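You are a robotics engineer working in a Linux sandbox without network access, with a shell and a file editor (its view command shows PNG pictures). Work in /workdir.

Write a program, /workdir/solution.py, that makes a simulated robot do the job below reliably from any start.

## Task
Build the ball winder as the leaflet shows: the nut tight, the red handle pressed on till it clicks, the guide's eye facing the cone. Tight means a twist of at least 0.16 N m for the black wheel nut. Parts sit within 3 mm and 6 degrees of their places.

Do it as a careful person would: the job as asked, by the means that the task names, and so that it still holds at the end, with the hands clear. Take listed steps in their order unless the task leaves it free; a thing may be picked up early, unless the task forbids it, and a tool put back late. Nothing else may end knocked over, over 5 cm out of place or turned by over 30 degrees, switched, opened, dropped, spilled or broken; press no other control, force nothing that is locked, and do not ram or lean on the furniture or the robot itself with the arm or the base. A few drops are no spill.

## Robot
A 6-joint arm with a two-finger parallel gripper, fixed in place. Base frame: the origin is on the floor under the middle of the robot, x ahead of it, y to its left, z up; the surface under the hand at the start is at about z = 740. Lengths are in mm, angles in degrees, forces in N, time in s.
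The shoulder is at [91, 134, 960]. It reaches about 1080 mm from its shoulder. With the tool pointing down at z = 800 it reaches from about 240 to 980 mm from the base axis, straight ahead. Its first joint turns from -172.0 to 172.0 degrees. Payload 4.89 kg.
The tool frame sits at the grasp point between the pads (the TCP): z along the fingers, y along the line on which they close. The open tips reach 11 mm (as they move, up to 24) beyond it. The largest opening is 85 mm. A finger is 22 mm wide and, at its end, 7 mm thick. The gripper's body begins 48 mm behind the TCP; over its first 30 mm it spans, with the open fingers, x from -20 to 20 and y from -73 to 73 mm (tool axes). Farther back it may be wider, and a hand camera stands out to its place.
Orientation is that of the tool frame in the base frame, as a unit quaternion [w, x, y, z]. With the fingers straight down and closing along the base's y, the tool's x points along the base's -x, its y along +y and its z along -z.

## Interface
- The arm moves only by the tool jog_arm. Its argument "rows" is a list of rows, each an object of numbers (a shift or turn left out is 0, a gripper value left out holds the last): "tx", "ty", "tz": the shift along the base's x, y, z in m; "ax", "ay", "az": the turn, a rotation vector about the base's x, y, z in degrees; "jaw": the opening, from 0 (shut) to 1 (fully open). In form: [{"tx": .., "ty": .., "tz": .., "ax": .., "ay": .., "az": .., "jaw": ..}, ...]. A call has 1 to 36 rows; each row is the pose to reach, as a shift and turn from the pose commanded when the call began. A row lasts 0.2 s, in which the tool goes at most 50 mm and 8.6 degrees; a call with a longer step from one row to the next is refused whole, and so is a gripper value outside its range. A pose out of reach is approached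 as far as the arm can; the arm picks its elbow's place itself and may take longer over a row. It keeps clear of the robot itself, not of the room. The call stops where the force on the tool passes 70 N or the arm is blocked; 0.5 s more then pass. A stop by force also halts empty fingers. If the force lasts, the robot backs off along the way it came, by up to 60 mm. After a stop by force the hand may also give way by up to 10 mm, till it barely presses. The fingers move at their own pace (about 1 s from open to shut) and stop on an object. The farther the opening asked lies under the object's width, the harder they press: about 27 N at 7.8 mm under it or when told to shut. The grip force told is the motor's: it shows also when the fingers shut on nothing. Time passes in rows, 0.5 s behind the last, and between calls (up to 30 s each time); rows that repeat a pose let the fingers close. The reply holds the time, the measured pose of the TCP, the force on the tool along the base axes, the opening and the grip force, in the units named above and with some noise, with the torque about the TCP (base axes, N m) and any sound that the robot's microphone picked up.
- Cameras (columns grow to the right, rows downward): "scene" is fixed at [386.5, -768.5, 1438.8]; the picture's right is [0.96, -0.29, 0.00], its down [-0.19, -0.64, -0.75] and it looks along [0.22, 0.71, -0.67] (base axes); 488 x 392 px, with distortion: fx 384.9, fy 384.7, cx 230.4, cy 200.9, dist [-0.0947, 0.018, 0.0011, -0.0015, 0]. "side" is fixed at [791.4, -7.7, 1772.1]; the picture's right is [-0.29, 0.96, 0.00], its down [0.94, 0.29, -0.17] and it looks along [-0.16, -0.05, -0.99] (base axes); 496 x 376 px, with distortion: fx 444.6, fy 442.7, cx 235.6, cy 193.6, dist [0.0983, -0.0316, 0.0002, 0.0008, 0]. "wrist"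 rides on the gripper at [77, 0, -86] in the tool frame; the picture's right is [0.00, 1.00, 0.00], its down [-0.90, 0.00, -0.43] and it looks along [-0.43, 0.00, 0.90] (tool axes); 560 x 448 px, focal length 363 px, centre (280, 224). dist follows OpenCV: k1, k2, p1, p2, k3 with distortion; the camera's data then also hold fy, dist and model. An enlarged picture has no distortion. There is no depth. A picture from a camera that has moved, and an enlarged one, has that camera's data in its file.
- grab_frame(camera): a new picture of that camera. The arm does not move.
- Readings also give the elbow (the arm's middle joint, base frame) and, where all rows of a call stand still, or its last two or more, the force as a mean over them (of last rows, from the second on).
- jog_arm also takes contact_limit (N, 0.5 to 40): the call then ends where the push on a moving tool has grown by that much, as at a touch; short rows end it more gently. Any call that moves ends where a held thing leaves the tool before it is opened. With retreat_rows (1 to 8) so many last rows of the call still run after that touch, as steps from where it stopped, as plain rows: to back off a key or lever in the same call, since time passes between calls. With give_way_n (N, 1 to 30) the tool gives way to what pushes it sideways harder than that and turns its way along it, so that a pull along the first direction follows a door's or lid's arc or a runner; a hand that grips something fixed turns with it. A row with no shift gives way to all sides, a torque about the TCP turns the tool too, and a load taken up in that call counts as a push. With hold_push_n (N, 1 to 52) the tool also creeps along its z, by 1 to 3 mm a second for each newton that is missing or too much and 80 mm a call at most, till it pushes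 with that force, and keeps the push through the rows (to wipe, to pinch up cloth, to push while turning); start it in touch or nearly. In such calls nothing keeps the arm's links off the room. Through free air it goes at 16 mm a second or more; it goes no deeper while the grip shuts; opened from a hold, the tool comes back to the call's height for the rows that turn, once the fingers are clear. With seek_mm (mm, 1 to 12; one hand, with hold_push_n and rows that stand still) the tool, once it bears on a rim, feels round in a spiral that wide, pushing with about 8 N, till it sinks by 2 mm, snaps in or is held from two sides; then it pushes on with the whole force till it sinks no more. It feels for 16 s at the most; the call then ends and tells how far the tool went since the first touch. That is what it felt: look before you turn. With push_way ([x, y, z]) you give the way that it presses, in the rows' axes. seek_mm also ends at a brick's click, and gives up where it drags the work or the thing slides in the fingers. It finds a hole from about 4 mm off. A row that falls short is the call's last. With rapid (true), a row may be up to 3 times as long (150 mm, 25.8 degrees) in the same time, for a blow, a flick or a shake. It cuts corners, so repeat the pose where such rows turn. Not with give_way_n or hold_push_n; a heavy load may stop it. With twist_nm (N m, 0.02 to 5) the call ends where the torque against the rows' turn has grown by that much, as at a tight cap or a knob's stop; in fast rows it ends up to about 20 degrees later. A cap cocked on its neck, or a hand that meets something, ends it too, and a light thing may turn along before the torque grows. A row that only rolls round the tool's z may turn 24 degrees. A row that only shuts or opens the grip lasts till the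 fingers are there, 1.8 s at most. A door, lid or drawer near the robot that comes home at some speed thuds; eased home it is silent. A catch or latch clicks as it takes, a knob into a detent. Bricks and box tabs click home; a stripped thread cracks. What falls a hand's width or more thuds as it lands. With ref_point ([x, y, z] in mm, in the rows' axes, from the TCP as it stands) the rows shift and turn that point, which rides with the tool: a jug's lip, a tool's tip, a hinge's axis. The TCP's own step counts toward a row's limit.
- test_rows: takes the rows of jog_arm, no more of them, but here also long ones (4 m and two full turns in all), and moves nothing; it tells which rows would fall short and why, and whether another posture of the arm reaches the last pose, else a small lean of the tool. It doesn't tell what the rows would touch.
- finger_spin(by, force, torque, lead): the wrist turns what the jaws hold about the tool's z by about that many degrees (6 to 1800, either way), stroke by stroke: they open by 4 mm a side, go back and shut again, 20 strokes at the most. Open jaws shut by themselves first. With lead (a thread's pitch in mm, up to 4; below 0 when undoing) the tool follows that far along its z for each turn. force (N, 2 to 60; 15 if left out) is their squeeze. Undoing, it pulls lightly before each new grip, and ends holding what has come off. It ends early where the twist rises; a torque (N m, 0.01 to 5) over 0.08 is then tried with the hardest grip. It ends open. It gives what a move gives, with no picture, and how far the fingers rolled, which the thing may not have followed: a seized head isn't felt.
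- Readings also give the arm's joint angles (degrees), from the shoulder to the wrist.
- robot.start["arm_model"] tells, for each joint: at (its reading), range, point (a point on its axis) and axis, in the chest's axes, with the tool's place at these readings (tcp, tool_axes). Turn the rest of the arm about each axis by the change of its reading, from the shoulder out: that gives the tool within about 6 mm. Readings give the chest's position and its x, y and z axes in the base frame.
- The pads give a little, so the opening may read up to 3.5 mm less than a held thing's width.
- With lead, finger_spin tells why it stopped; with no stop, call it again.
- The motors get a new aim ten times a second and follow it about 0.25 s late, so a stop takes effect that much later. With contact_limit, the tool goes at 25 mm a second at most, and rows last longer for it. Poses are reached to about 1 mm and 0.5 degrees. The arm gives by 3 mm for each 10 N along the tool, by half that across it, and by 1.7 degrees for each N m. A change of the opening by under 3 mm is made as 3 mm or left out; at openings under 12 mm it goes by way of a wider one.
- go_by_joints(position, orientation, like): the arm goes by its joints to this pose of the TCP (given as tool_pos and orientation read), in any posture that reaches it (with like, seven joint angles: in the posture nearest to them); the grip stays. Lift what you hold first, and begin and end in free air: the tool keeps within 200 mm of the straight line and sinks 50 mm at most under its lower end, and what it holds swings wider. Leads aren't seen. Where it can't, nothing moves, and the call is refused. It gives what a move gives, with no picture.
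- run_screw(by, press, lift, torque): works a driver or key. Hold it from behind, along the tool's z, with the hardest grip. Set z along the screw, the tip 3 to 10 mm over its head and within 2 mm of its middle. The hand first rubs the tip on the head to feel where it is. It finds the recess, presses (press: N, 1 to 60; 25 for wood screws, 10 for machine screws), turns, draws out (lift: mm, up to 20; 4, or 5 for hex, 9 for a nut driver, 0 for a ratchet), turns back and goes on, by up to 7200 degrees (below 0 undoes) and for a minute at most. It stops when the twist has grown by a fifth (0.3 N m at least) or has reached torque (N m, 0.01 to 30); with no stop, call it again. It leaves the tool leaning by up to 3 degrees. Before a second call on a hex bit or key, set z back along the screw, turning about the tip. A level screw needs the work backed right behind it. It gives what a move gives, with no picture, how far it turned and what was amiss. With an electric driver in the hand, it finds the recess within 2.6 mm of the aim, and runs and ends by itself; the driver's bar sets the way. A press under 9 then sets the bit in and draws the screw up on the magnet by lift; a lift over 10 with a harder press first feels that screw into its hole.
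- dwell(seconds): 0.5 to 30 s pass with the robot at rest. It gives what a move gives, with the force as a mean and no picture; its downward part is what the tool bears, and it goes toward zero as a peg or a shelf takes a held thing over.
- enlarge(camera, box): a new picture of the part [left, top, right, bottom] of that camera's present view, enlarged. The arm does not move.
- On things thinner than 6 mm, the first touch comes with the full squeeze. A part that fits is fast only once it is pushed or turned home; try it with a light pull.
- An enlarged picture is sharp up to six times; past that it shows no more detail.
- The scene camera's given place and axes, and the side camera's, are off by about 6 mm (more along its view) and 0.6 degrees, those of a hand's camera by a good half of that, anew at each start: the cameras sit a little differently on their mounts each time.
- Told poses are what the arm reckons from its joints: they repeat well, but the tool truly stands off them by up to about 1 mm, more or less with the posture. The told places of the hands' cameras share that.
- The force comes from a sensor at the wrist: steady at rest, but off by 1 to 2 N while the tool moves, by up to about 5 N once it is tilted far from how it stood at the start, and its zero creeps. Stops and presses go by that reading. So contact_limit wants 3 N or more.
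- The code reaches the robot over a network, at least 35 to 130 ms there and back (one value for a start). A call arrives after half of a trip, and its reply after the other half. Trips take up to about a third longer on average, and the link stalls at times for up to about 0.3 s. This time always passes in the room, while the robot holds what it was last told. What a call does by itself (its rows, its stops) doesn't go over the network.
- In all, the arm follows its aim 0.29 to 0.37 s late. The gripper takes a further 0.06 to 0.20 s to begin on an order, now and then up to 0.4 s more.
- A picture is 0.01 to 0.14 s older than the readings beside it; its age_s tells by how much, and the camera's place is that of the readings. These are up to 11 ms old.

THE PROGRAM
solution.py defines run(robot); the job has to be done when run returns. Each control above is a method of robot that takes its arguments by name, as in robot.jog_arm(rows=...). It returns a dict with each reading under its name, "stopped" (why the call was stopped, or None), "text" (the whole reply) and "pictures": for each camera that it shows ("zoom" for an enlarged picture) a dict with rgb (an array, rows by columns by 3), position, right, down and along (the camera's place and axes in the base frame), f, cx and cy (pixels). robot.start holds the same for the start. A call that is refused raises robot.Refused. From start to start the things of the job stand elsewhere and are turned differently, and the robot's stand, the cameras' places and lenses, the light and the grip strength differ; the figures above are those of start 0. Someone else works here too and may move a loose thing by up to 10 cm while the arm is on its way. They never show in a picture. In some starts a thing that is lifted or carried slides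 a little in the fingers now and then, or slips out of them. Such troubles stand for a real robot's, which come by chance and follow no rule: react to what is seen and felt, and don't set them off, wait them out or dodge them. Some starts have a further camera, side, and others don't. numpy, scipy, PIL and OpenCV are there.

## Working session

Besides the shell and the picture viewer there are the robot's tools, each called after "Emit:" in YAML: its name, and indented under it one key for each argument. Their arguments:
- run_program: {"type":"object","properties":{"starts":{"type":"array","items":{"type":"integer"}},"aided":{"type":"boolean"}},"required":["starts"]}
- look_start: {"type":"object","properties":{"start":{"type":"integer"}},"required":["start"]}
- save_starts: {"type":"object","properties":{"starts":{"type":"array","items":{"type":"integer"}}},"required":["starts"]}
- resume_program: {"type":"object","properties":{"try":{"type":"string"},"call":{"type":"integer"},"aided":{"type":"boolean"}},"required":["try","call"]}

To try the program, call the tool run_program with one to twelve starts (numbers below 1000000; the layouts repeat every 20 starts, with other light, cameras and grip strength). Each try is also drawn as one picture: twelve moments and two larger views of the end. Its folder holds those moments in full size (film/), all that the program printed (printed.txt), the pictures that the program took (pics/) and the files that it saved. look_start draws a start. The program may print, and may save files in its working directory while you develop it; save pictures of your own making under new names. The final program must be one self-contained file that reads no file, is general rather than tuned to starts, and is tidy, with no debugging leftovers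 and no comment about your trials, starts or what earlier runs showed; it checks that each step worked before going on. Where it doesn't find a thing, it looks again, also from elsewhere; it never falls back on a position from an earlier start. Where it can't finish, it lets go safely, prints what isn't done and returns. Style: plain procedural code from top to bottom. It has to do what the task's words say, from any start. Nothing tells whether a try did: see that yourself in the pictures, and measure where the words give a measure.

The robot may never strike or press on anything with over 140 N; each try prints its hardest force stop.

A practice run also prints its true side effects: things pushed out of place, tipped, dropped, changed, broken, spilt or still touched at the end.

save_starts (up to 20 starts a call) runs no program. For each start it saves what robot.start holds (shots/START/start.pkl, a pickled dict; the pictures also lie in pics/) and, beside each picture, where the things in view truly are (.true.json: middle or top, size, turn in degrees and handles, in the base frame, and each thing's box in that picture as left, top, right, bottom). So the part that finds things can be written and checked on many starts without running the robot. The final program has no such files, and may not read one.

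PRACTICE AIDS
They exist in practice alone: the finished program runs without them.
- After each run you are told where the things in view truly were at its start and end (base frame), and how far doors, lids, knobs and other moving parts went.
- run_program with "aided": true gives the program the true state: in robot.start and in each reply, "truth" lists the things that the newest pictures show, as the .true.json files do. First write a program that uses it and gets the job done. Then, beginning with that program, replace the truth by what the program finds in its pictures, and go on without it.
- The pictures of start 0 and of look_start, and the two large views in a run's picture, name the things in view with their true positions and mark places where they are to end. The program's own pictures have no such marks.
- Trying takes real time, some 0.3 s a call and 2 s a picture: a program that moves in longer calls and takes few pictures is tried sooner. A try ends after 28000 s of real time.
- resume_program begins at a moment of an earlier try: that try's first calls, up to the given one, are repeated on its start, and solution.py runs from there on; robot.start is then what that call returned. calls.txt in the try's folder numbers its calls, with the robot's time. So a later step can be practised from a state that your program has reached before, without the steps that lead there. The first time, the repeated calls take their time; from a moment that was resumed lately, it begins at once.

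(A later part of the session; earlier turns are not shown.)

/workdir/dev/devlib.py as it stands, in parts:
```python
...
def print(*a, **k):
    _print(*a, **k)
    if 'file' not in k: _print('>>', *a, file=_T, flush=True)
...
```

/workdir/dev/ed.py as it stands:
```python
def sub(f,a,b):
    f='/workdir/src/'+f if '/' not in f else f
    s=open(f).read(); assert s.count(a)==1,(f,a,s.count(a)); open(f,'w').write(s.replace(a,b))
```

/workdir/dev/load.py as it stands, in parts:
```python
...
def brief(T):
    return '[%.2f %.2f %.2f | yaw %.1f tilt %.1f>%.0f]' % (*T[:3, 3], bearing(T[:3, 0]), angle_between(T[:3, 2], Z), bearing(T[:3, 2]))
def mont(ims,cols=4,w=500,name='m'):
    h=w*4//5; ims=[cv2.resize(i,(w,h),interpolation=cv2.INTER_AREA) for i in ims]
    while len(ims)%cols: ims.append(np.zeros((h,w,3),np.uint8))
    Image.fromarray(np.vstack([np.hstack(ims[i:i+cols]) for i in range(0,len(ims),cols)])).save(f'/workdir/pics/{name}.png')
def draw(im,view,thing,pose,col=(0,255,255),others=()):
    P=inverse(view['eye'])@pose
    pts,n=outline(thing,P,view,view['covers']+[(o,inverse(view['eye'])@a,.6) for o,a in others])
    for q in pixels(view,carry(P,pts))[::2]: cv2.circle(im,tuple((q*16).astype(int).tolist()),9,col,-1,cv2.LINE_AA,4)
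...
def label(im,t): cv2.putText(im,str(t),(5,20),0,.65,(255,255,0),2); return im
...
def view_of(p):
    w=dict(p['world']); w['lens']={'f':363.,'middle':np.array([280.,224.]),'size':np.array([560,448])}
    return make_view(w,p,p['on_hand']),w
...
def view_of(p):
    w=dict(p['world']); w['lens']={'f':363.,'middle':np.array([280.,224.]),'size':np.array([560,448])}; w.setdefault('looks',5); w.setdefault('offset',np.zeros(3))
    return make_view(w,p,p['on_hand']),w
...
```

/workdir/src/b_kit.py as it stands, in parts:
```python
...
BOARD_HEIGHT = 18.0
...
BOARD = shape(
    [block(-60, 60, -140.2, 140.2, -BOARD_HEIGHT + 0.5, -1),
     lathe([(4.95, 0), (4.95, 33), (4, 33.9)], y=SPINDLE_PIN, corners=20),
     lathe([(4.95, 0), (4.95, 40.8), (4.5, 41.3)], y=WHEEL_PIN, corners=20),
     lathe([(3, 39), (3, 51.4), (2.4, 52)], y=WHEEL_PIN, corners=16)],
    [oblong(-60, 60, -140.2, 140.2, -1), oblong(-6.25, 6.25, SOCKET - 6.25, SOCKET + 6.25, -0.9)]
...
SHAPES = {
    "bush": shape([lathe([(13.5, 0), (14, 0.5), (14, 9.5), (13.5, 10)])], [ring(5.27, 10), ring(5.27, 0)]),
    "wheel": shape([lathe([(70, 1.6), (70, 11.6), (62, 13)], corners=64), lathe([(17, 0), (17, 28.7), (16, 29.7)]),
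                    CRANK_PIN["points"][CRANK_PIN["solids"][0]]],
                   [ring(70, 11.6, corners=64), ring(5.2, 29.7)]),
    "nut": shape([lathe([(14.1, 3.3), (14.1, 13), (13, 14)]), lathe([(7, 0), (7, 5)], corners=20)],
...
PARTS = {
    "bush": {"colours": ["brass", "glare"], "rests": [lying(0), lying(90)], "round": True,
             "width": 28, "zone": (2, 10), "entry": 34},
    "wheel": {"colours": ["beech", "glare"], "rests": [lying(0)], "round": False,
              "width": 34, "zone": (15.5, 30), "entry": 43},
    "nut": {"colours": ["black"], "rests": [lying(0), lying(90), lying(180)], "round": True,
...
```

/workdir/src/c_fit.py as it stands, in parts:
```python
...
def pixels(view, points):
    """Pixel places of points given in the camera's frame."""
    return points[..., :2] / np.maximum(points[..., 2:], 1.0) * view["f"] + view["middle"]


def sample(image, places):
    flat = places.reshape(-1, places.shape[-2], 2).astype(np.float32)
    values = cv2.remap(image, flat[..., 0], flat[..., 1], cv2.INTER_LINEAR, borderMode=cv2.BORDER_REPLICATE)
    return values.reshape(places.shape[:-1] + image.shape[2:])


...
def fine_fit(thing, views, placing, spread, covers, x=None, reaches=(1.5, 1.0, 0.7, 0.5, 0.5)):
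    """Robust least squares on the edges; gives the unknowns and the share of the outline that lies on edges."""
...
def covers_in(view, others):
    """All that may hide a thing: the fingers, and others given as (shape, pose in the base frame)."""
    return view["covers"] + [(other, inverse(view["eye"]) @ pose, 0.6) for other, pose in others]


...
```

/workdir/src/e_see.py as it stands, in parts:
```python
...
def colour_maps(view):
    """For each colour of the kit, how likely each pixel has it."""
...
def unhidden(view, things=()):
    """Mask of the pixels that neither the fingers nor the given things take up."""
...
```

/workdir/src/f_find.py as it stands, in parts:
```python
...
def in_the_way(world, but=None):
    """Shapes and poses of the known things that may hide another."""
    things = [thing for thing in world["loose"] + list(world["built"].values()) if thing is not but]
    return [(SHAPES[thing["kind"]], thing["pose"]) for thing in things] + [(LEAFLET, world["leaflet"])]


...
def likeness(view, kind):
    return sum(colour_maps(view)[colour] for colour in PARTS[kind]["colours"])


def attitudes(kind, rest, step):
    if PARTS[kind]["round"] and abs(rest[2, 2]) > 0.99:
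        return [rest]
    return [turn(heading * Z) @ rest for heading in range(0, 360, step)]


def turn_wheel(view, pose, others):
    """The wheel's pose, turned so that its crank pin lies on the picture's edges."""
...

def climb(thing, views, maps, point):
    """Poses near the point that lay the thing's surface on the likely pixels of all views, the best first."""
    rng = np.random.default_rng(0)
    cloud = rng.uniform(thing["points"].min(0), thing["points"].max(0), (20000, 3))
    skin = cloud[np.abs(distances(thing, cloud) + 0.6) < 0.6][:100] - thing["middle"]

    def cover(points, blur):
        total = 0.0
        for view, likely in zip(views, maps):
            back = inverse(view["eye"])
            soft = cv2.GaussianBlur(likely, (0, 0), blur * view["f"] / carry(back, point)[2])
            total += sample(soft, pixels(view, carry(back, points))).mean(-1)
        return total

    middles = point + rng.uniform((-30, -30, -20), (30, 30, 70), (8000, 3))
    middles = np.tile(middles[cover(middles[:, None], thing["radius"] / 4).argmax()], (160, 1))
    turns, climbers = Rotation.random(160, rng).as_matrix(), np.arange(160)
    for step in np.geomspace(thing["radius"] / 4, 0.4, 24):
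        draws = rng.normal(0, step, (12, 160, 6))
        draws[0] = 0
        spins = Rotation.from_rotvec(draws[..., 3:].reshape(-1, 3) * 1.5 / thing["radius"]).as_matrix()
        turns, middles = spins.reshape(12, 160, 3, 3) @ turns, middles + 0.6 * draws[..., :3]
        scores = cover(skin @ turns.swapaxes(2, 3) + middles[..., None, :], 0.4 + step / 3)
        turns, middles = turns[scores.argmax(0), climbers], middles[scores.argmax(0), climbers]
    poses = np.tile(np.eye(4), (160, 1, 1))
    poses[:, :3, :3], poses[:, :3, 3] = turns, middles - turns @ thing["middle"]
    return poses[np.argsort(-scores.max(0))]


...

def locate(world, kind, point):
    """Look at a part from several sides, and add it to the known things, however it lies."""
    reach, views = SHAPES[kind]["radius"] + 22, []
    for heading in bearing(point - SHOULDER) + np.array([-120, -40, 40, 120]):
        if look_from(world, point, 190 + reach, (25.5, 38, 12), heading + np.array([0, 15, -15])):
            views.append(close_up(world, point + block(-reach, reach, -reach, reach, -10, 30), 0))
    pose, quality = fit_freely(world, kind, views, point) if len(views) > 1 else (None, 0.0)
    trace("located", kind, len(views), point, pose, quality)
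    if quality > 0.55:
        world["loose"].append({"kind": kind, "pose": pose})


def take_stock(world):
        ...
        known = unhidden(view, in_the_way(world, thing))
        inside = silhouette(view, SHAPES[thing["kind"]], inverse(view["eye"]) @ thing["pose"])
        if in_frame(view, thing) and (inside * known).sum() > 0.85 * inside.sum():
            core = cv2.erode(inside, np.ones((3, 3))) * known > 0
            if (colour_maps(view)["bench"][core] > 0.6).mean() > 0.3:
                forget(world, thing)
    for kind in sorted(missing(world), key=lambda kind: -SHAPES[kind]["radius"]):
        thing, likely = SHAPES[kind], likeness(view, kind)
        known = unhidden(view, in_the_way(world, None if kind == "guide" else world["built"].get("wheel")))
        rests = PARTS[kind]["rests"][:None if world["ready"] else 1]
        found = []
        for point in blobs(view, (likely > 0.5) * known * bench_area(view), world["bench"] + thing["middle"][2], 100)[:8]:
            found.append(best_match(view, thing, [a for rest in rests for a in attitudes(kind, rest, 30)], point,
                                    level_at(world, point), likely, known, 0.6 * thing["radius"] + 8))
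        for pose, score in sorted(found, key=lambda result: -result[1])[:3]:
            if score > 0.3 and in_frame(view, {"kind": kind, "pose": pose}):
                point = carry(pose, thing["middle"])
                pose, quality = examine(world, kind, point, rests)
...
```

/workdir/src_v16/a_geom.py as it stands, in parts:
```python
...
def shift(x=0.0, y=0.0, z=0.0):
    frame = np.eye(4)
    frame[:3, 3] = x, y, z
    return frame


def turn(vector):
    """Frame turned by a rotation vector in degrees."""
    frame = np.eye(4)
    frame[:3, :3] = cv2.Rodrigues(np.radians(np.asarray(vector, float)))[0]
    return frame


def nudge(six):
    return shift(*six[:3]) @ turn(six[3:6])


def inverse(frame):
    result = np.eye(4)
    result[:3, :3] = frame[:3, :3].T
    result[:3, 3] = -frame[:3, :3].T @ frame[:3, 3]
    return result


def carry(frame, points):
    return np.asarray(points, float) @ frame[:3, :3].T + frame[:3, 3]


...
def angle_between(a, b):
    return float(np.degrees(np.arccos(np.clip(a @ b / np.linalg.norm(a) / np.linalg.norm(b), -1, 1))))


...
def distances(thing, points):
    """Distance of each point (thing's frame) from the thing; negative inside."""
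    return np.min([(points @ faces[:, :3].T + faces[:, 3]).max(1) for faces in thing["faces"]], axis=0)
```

```bash
cd /workdir; cp -r src src_v19; python3 - <<'E'
exec(open('dev/ed.py').read())
s=open('src/f_find.py').read()
a=s.index('def climb('); b=s.index('def locate(')
new='''def skin_of(kind):
    """Points spread evenly over a part's surface but for its metal pin, from its middle; and their normals."""
    thing = SHAPES[kind]
    faces = thing["faces"][:-1] if kind in ("wheel", "spindle") else thing["faces"]
    cloud = np.random.default_rng(0).uniform(thing["points"].min(0), thing["points"].max(0), (20000, 3))
    depth = [distances({"faces": faces}, cloud + 0.1 * step) for step in (0, X, Y, Z)]
    chosen = np.flatnonzero((depth[0] < 0) & (depth[0] > -1))[:240]
    normals = (np.array(depth[1:]) - depth[0]).T[chosen] / 0.1
    return cloud[chosen] - normals * depth[0][chosen, None] - thing["middle"], normals


def climb(kind, views, maps, point):
    """Poses near the point at which the part covers the most of the maps' values in all views, the best first."""
    thing, rng = SHAPES[kind], np.random.default_rng(0)
    skin, normals = skin_of(kind)

    def values(view, image, points, blur):
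        back = inverse(view["eye"])
        soft = cv2.GaussianBlur(image, (0, 0), blur * view["f"] / carry(back, point)[2])
        return sample(soft, pixels(view, carry(back, points)))

    middles = point + rng.uniform((-30, -30, -20), (30, 30, 70), (8000, 3))
    scores = sum(values(view, image, middles, thing["radius"] / 3) for view, image in zip(views, maps))
    middles, turns, climbers = np.tile(middles[scores.argmax()], (80, 1)), Rotation.random(80, rng).as_matrix(), np.arange(80)
    for step in np.geomspace(thing["radius"] / 4, 0.3, 30):
        draws = rng.normal(0, step, (12, 80, 6))
        draws[0] = 0
        spins = Rotation.from_rotvec(draws[..., 3:].reshape(-1, 3) * 1.5 / thing["radius"]).as_matrix()
        turns, middles = spins.reshape(12, 80, 3, 3) @ turns, middles + 0.6 * draws[..., :3]
        points, scores = skin @ turns.swapaxes(2, 3) + middles[..., None, :], 0.0
        for view, image in zip(views, maps):
            sight = (view["eye"][:3, 3] - point) / np.linalg.norm(view["eye"][:3, 3] - point)
            scores += (values(view, image, points, 0.4 + step / 3) * np.abs(sight @ turns @ normals.T)).mean(-1)
        turns, middles = turns[scores.argmax(0), climbers], middles[scores.argmax(0), climbers]
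    poses = np.tile(np.eye(4), (80, 1, 1))
    poses[:, :3, :3], poses[:, :3, 3] = turns, middles - turns @ thing["middle"]
    return poses[np.argsort(-scores.max(0))]


def fit_freely(world, kind, views, point):
    """Pose of a part that may lie any way near the point, from several views, and how well it fits."""
    thing, others = SHAPES[kind], in_the_way(world) + [(BOARD, world["board"])]
    maps = [np.float32((2 * likeness(view, kind) - 1) * open_to(world, view, kind)) for view in views]
    starts = []
    for pose in climb(kind, views, maps, point):
        axes = (2,) if PARTS[kind]["round"] or kind == "wheel" else (0, 2)
        if all(max(angle_between(pose[:3, k], other[:3, k]) for k in axes) > 12 for other in starts):
            starts.append(pose)
    best = (None, 0.0)
    for start in starts[:14]:
        def moved(x):
            return start @ shift(*thing["middle"]) @ nudge(x) @ shift(*-thing["middle"])

        x, quality = fine_fit(thing, views, lambda x, view: inverse(view["eye"]) @ moved(x), np.array([4, 4, 4, 10, 10, 10]),
                              lambda view: covers_in(view, others), reaches=(3, 2, 1.5, 1, 0.7, 0.5, 0.5))
        trace("free", start, moved(x), quality)
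        best = max(best, (moved(x), quality), key=lambda result: result[1])
    pose, quality = best
    if kind == "bush" and quality and pose[2, 2] < 0:
        pose = pose @ shift(z=2 * thing["middle"][2]) @ turn(180 * X)
    if kind == "wheel" and quality:
        pose = turn_wheel(views[-1], pose, others)[0]
    return pose, quality


'''
s=s[:a]+new+s[b:]
s=s.replace('''        known = unhidden(view, in_the_way(world, None if kind == "guide" else world["built"].get("wheel")))
''','''        known = open_to(world, view, kind)
''')
s=s.replace('''def attitudes(kind''','''def open_to(world, view, kind):
    """Mask of the pixels where a part of this kind would show by its colour; on the wheel, the guide doesn't."""
    return unhidden(view, in_the_way(world, None if kind == "guide" else world["built"].get("wheel")))


def attitudes(kind''')
open('src/f_find.py','w').write(s)
E
cat > dev/t_loc.py <<'E'
exec(open('/workdir/dev/load.py').read())
verbose='-v' in sys.argv
_tr=trace
def trace(*a):
    if verbose: _tr(*a)
ims=[]
for a in [a for a in sys.argv[1:] if a!='-v']:
    run,ns=a.split(':')
    C=pickle.load(open(f'/workdir/cases/{run if "_" in run else "019_start"+run}.pkl','rb'))
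    for c in C:
        if ns=='all' or str(c['last']) in ns.split(','):
            vs=[view_of(p) for p in c['shots']]; w=vs[-1][1]; vs=[v for v,_ in vs]
            t=time.time(); pose,q=fit_freely(w,c['kind'],vs,c['point'])
            print(run,c['last'],c['kind'],brief(pose) if pose is not None else None,round(q,2),'%.1fs'%(time.time()-t),flush=True)
            for v in (vs[0],vs[2%len(vs)]):
                im=v['rgb'].copy()
                if pose is not None: draw(im,v,SHAPES[c['kind']],pose)
                ims.append(label(im,f"{run} {c['last']} q{q:.2f}"))
mont(ims,4,480)
E
python3 dev/t_loc.py 0:32,60 1:44 2:58,94 3:36,54 6:47,111 7:41
```

```text
0 32 bush [617.11 36.83 740.57 | yaw 165.7 tilt 1.0>11] 0.92 2.4s
0 60 spindle [728.22 123.01 758.60 | yaw 82.6 tilt 89.9>-7] 0.75 4.3s
1 44 wheel [783.04 -69.69 768.96 | yaw -89.2 tilt 0.2>-91] 0.86 3.6s
2 58 spindle [637.67 218.54 740.68 | yaw -10.2 tilt 0.2>-121] 0.77 4.4s
2 94 spindle [798.90 175.89 779.37 | yaw 26.4 tilt 117.4>-100] 0.27 4.3s
3 36 bush [620.46 440.01 739.38 | yaw 22.2 tilt 0.2>37] 0.97 2.2s
3 54 wheel [754.56 -57.98 757.17 | yaw -141.3 tilt 14.8>-90] 0.89 3.5s
6 47 wheel [761.60 -334.02 752.14 | yaw 7.5 tilt 179.8>-4] 0.69 4.0s
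6 111 spindle [666.75 174.70 756.04 | yaw -8.7 tilt 89.7>81] 0.91 4.5s
7 41 bush [598.96 85.02 739.87 | yaw -141.2 tilt 0.4>-11] 0.94 2.4s
```

View /workdir/pics/m.png

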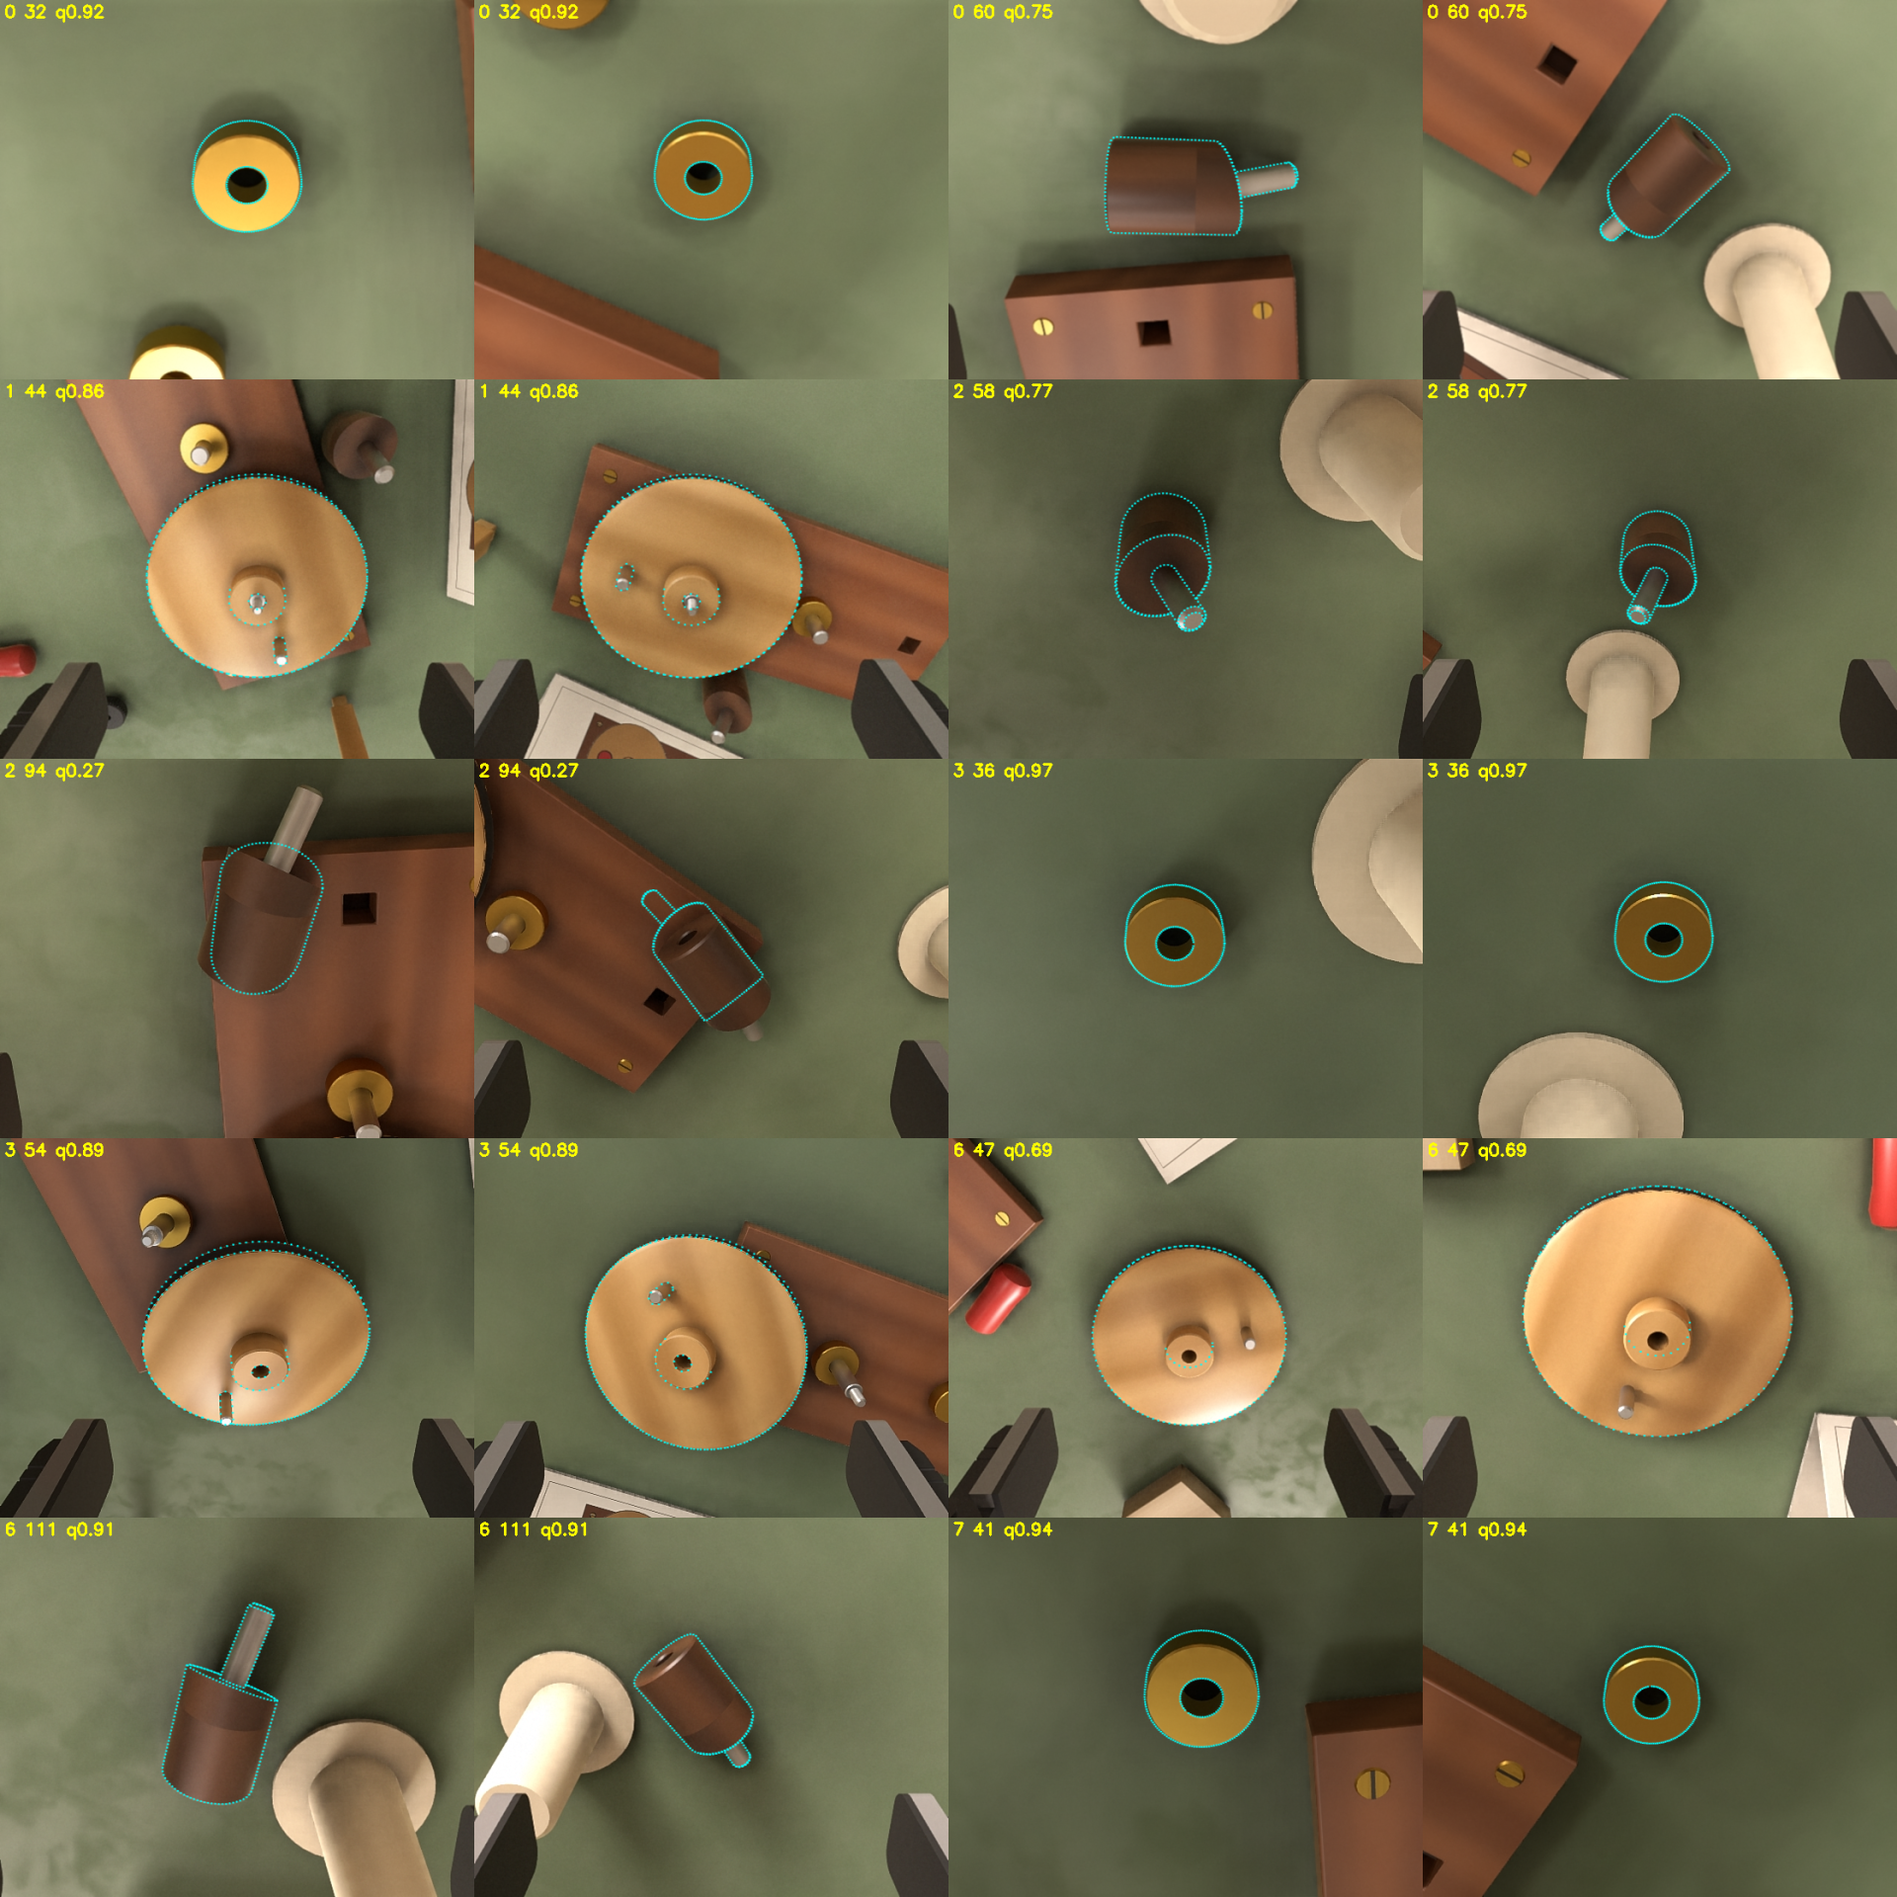

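```bash
cd /workdir; python3 dev/t_loc.py -v 6:47 2:94; cat > dev/t_col.py <<'E'
exec(open('/workdir/dev/load.py').read())
ims=[]
for a in sys.argv[1:]:
    run,n=a.split(':')
    for c in pickle.load(open(f'/workdir/cases/019_start{run}.pkl','rb')):
        if c['last']==int(n):
            vs=[view_of(p)[0] for p in c['shots']]
            ims+=[v['rgb'].copy() for v in vs]
            for v in vs:
                m=colour_maps(v); ims.append(np.uint8(255*np.dstack([m['walnut'],m['black']+m['cream'],m['teak']]).clip(0,1)))
mont(ims,4,420)
E
python3 dev/t_col.py 2:94 7:147
```

```text
    free [766.24 -335.86 726.86 | yaw 129.8 tilt 18.2>-144] [763.17 -334.73 731.34 | yaw 130.4 tilt 10.2>-151] 0.27
    free [759.13 -331.05 734.61 | yaw -21.2 tilt 157.9>20] [761.97 -333.32 739.19 | yaw -19.3 tilt 158.5>41] 0.29
    free [762.71 -344.14 713.76 | yaw 99.4 tilt 18.0>148] [764.08 -340.23 719.44 | yaw 98.6 tilt 18.3>143] 0.16
    free [762.26 -340.79 722.70 | yaw 104.2 tilt 22.4>-177] [763.67 -336.96 727.03 | yaw 103.5 tilt 12.6>-177] 0.24
    free [763.46 -335.66 752.37 | yaw 8.0 tilt 175.8>152] [761.62 -334.04 752.14 | yaw 8.4 tilt 179.8>-4] 0.69
    free [755.92 -343.46 708.78 | yaw 42.6 tilt 19.6>96] [758.93 -345.02 711.21 | yaw 46.7 tilt 24.5>86] 0.19
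    free [759.02 -334.21 720.37 | yaw -47.5 tilt 157.5>60] [761.49 -333.48 732.22 | yaw -47.1 tilt 157.5>80] 0.26
    free [765.92 -335.76 730.14 | yaw -175.7 tilt 157.4>-117] [764.10 -334.66 736.65 | yaw -174.2 tilt 163.4>-112] 0.31
    free [763.86 -331.65 713.80 | yaw -45.3 tilt 158.2>-72] [764.61 -332.03 723.34 | yaw -46.9 tilt 158.3>-79] 0.21
    free [752.51 -339.25 687.37 | yaw 5.2 tilt 31.7>75] [753.04 -340.41 690.42 | yaw 5.7 tilt 33.6>69] 0.11
6 47 wheel [761.60 -334.02 752.14 | yaw 7.5 tilt 179.8>-4] 0.69 4.0s
    free [789.72 137.36 760.10 | yaw 174.8 tilt 95.5>78] [791.40 138.68 757.98 | yaw 176.9 tilt 93.5>81] 0.11
    free [777.60 152.79 764.57 | yaw 133.9 tilt 114.2>16] [776.62 154.12 766.80 | yaw 127.6 tilt 110.3>17] 0.12
    free [786.98 142.41 747.49 | yaw -70.2 tilt 51.9>53] [789.17 140.96 747.90 | yaw -68.8 tilt 53.6>56] 0.09
    free [791.36 136.51 757.42 | yaw 171.5 tilt 85.9>86] [791.78 135.85 758.06 | yaw 173.4 tilt 86.7>86] 0.09
    free [785.94 145.21 738.36 | yaw -95.0 tilt 53.0>45] [786.75 143.80 739.35 | yaw -93.6 tilt 52.8>47] 0.11
    free [808.13 175.73 756.04 | yaw 121.0 tilt 68.9>-125] [804.40 177.80 767.60 | yaw 139.1 tilt 75.0>-117] 0.2
    free [783.15 147.60 743.54 | yaw -84.5 tilt 55.9>30] [785.18 145.94 738.79 | yaw -86.7 tilt 50.4>31] 0.09
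    free [791.34 174.32 747.55 | yaw -4.0 tilt 88.4>-93] [790.87 173.58 745.64 | yaw -6.4 tilt 83.1>-92] 0.26
    free [783.25 151.98 732.03 | yaw -126.3 tilt 50.6>21] [786.05 156.54 729.64 | yaw -128.8 tilt 45.8>15] 0.12
    free [785.50 140.30 751.49 | yaw -62.9 tilt 67.8>52] [787.15 139.43 754.11 | yaw -62.1 tilt 69.1>54] 0.1
    free [793.93 134.15 759.75 | yaw -162.1 tilt 99.9>91] [793.56 132.84 765.94 | yaw -138.1 tilt 112.5>88] 0.14
    free [782.55 153.67 735.69 | yaw -164.3 tilt 52.6>22] [784.37 154.04 735.42 | yaw -161.6 tilt 49.2>23] 0.11
    free [808.69 171.38 771.35 | yaw -17.0 tilt 126.5>-128] [810.99 171.00 768.39 | yaw -29.7 tilt 117.1>-125] 0.14
    free [799.86 174.50 777.63 | yaw 38.7 tilt 122.5>-104] [798.90 175.89 779.37 | yaw 26.4 tilt 117.4>-100] 0.27
2 94 spindle [798.90 175.89 779.37 | yaw 26.4 tilt 117.4>-100] 0.27 4.3s
```

View /workdir/pics/m.png

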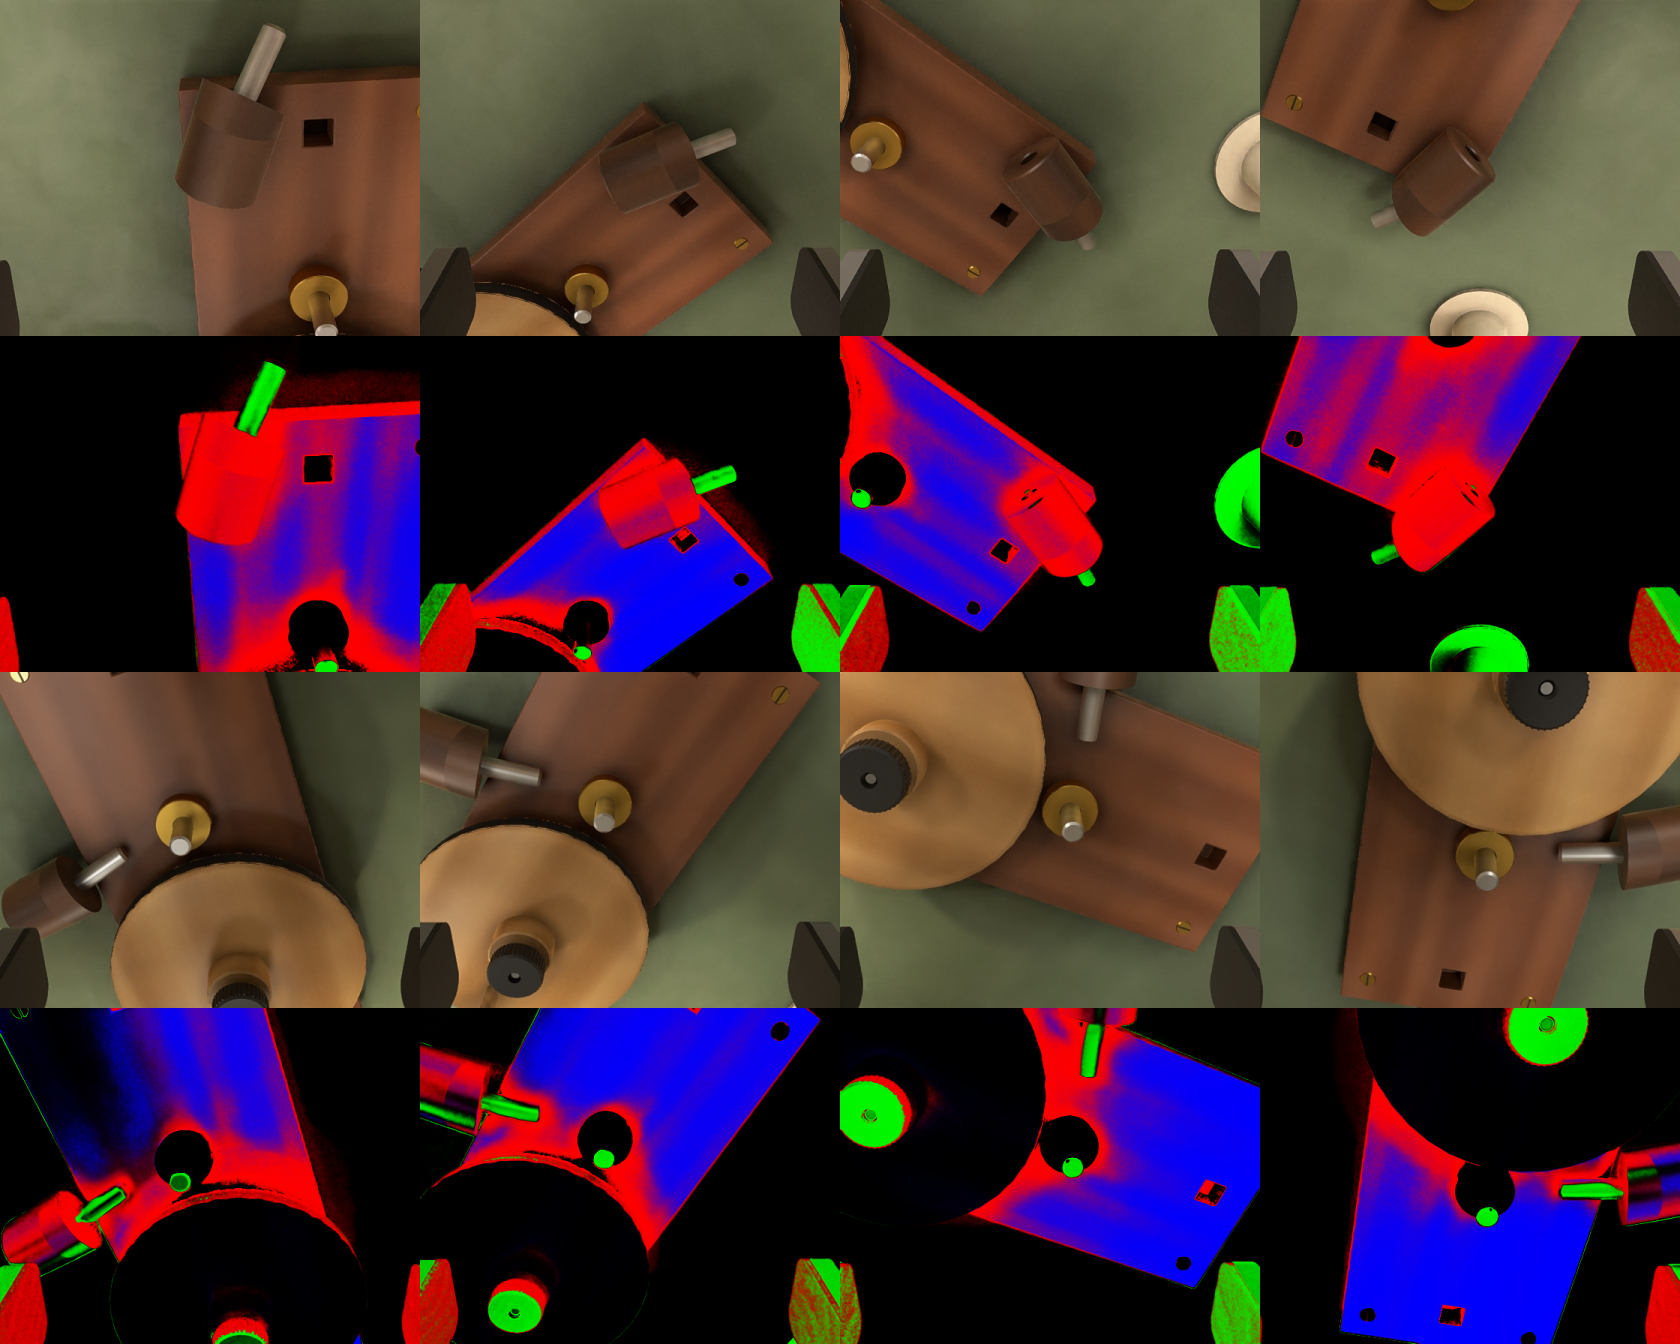

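```bash
cd /workdir; python3 - <<'E'
s=open('src/f_find.py').read()
a=s.index('def skin_of('); b=s.index('    best = (None, 0.0)\n    for start in starts[:14]')
new='''def skin_of(kind):
    """Points spread evenly over a part's surface, from its middle; their normals; and which lie on a steel pin."""
    thing = SHAPES[kind]
    cloud = np.random.default_rng(0).uniform(thing["points"].min(0), thing["points"].max(0), (20000, 3))
    depth = [distances(thing, cloud + 0.1 * step) for step in (0, X, Y, Z)]
    chosen = np.flatnonzero((depth[0] < 0) & (depth[0] > -1))[:240]
    normals = (np.array(depth[1:]) - depth[0]).T[chosen] / 0.1
    on_pin = (distances({"faces": thing["faces"][-1:]}, cloud[chosen]) < 0) & (kind in ("wheel", "spindle"))
    return cloud[chosen] - normals * depth[0][chosen, None] - thing["middle"], normals, on_pin


def climb(world, kind, views, point):
    """Poses near the point at which the part best covers its colours in all views, the best first."""
    radius, rng, count = SHAPES[kind]["radius"], np.random.default_rng(0), 80
    skin, normals, on_pin = skin_of(kind)
    maps = [np.float32(np.dstack([2 * likeness(view, kind) - 1, 6 * steel(view) - 1]) * open_to(world, view, kind)[..., None])
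            for view in views]

    def merit(turns, middles, blur):
        points = skin @ turns.swapaxes(-1, -2) + middles[..., None, :]
        x, y, z = np.moveaxis(carry(inverse(world["board"]), points), -1, 0)
        total = -8.0 * (z < -BOARD_HEIGHT * ((np.abs(x) > 58) | (np.abs(y) > 138)) - 2)
        for view, image in zip(views, maps):
            back, sight = inverse(view["eye"]), view["eye"][:3, 3] - point
            soft = cv2.GaussianBlur(image, (0, 0), blur * view["f"] / carry(back, point)[2])
            values = sample(soft, pixels(view, carry(back, points)))
            total += np.where(on_pin, values[..., 1], values[..., 0]) * np.abs(sight / np.linalg.norm(sight) @ turns @ normals.T)
        return total.mean(-1)

    turns = Rotation.random(4000, rng).as_matrix()
    middles = point + rng.uniform((-35, -35, -20), (35, 35, 60), (4000, 3))
    order = np.argsort(-merit(turns, middles, radius / 6))[:count]
    turns, middles = turns[order], middles[order]
    for step in np.geomspace(radius / 4, 0.3, 30):
        draws = rng.normal(0, step, (12, count, 6))
        draws[0] = 0
        spins = Rotation.from_rotvec(draws[..., 3:].reshape(-1, 3) * 1.5 / radius).as_matrix()
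        turns, middles = spins.reshape(12, count, 3, 3) @ turns, middles + 0.6 * draws[..., :3]
        scores = merit(turns, middles, 0.4 + step / 3)
        turns, middles = turns[scores.argmax(0), range(count)], middles[scores.argmax(0), range(count)]
    poses = np.tile(np.eye(4), (count, 1, 1))
    poses[:, :3, :3], poses[:, :3, 3] = turns, middles - turns @ SHAPES[kind]["middle"]
    return poses[np.argsort(-scores.max(0))]


def fit_freely(world, kind, views, point):
    """Pose of a part that may lie any way near the point, from several views, and how well it fits."""
    thing, others = SHAPES[kind], in_the_way(world) + [(BOARD, world["board"])]
    starts = []
    for pose in climb(world, kind, views, point):
        axes = (2,) if PARTS[kind]["round"] or kind == "wheel" else (0, 2)
        if all(max(angle_between(pose[:3, k], other[:3, k]) for k in axes) > 12 for other in starts):
            starts.append(pose)
'''
s=s[:a]+new+s[b:]
s=s.replace('''def open_to(''','''def steel(view):
    return colour_maps(view)["black"] + colour_maps(view)["cream"]


def open_to(''')
open('src/f_find.py','w').write(s)
E
python3 dev/t_loc.py 0:32,60,64 1:44 2:58,94,98 3:36,54 6:47,111 7:41,59,119,147,166
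```

```text
0 32 bush [617.10 36.82 740.57 | yaw -132.1 tilt 1.1>11] 0.92 2.6s
0 60 spindle [728.22 123.03 758.61 | yaw 82.6 tilt 90.0>-7] 0.75 4.7s
0 64 spindle [728.11 122.83 758.08 | yaw 80.3 tilt 89.5>-7] 0.84 4.9s
1 44 wheel [783.02 -69.70 768.95 | yaw -89.1 tilt 0.2>-95] 0.9 4.1s
2 58 spindle [637.68 218.57 740.68 | yaw -9.6 tilt 0.3>-113] 0.77 5.0s
2 94 spindle [786.67 138.87 775.20 | yaw -16.1 tilt 88.3>70] 0.87 4.8s
2 98 spindle [786.63 138.82 775.36 | yaw -17.3 tilt 88.9>71] 0.85 4.8s
3 36 bush [620.47 440.00 739.38 | yaw -152.1 tilt 0.3>55] 0.97 2.4s
3 54 wheel [754.58 -57.99 757.17 | yaw -141.4 tilt 14.9>-90] 0.93 3.8s
6 47 wheel [761.85 -334.03 738.91 | yaw -23.8 tilt 0.2>123] 0.88 4.4s
6 111 spindle [666.73 174.70 756.02 | yaw -8.7 tilt 89.7>81] 0.91 4.6s
7 41 bush [598.94 85.01 739.87 | yaw -169.6 tilt 0.5>-6] 0.94 2.5s
7 59 wheel [684.30 -119.15 768.09 | yaw -88.6 tilt 0.2>-10] 0.87 4.3s
7 119 wheel [684.05 -119.22 768.12 | yaw -88.8 tilt 0.1>7] 0.9 4.2s
7 147 spindle [686.99 -32.37 777.24 | yaw -76.9 tilt 95.2>-174] 0.2 4.8s
7 166 spindle [580.62 -55.20 756.92 | yaw 17.2 tilt 77.2>15] 0.86 5.1s
```

```bash
cd /workdir; for s in 0 2; do echo "== $s"; grep -vE "located|examined spindle 0.[0-9]* 0.[0-6]" runs/019_start$s/trace.txt | sed -n '/FORCED spindle/,$p' | cut -c1-200 | head -14; done
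```

```text
== 0
    FORCED spindle [-30.02 193.48 18.00 | yaw -8.0 tilt 0.2>105] #52
>> Trying again: forced drop of spindle.
    F: [0.8, 0.8, 0.6] #52
    examined spindle 0.54 0.73 [727.95 122.25 758.70 | yaw 67.1 tilt 90.0>-5] #70
    examined spindle 0.4 0.7 [728.28 122.62 758.70 | yaw 20.0 tilt 90.0>-5] #124
    examined spindle 0.6 0.74 [728.22 121.74 758.70 | yaw 44.8 tilt 90.0>-5] #171
    examined spindle 0.4 0.71 [728.35 121.68 758.70 | yaw 28.6 tilt 90.0>-5] #172
    PLAN cone 50 -165 0 [776.64 204.65 793.49 | yaw 180.0 tilt 180.0>-96] #193
    look again cone [ 1.43 -1.62  0.  ] [778.07 203.02 740.60 | yaw -0.0 tilt 0.0>85] 0.04 #194
>> Trying again: the cone is not where it was.
    F: [0.5, -0.1, 0.6] #194
    examined cone 0.73 0.93 [746.30 246.87 740.60 | yaw -0.0 tilt 0.0>-163] #196
    PLAN cone 50 -150 0 [746.30 246.87 793.49 | yaw -165.0 tilt 180.0>17] #197
    look again cone [ 0.51 -0.55  0.  ] [746.81 246.32 740.60 | yaw -0.0 tilt 0.0>-87] 0.94 #198
== 2
    FORCED spindle [-65.58 82.98 39.80 | yaw 54.9 tilt 0.2>164] #86
>> Trying again: forced drop of spindle.
    F: [0.4, -0.2, -0.1] #86
    PLAN guide 33 -180 -30 [958.20 -253.17 815.84 | yaw -150.8 tilt 150.0>29] #179
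    look again guide [0.19 0.43 0.  ] [966.25 -248.36 741.05 | yaw 29.3 tilt 0.0>-112] 0.97 #180
    gripped guide 18.2 26.1 [29.01 0.21 69.46 | yaw -0.2 tilt 150.1>180] #180
    in hand still [-0.43  0.08  0.03] [ 0.13  0.15 -0.01] 0.93 18.2 #181
    in hand slid [-0.49  0.09  0.14] [ 0.14  0.18 -0.  ] 0.95 18.2 #181
    in hand tipped [-1.11  0.17  0.55] [0.15 0.41 0.  ] 0.99 18.2 #181
    set down [-0.09 0.43 -0.33 | yaw 0.1 tilt 0.1>178] F: [0.9, 1.8, 1.7] | row 12: touch #181
    look again guide [-0.24 -0.64 -0.  ] [592.72 -83.37 741.05 | yaw 170.0 tilt 0.0>-117] 0.98 #182
>> Trying again: there is no way to grip the spindle.
    F: [2.7, 0.2, 0.6] #184
>> Trying again: there is no way to grip the spindle.
```

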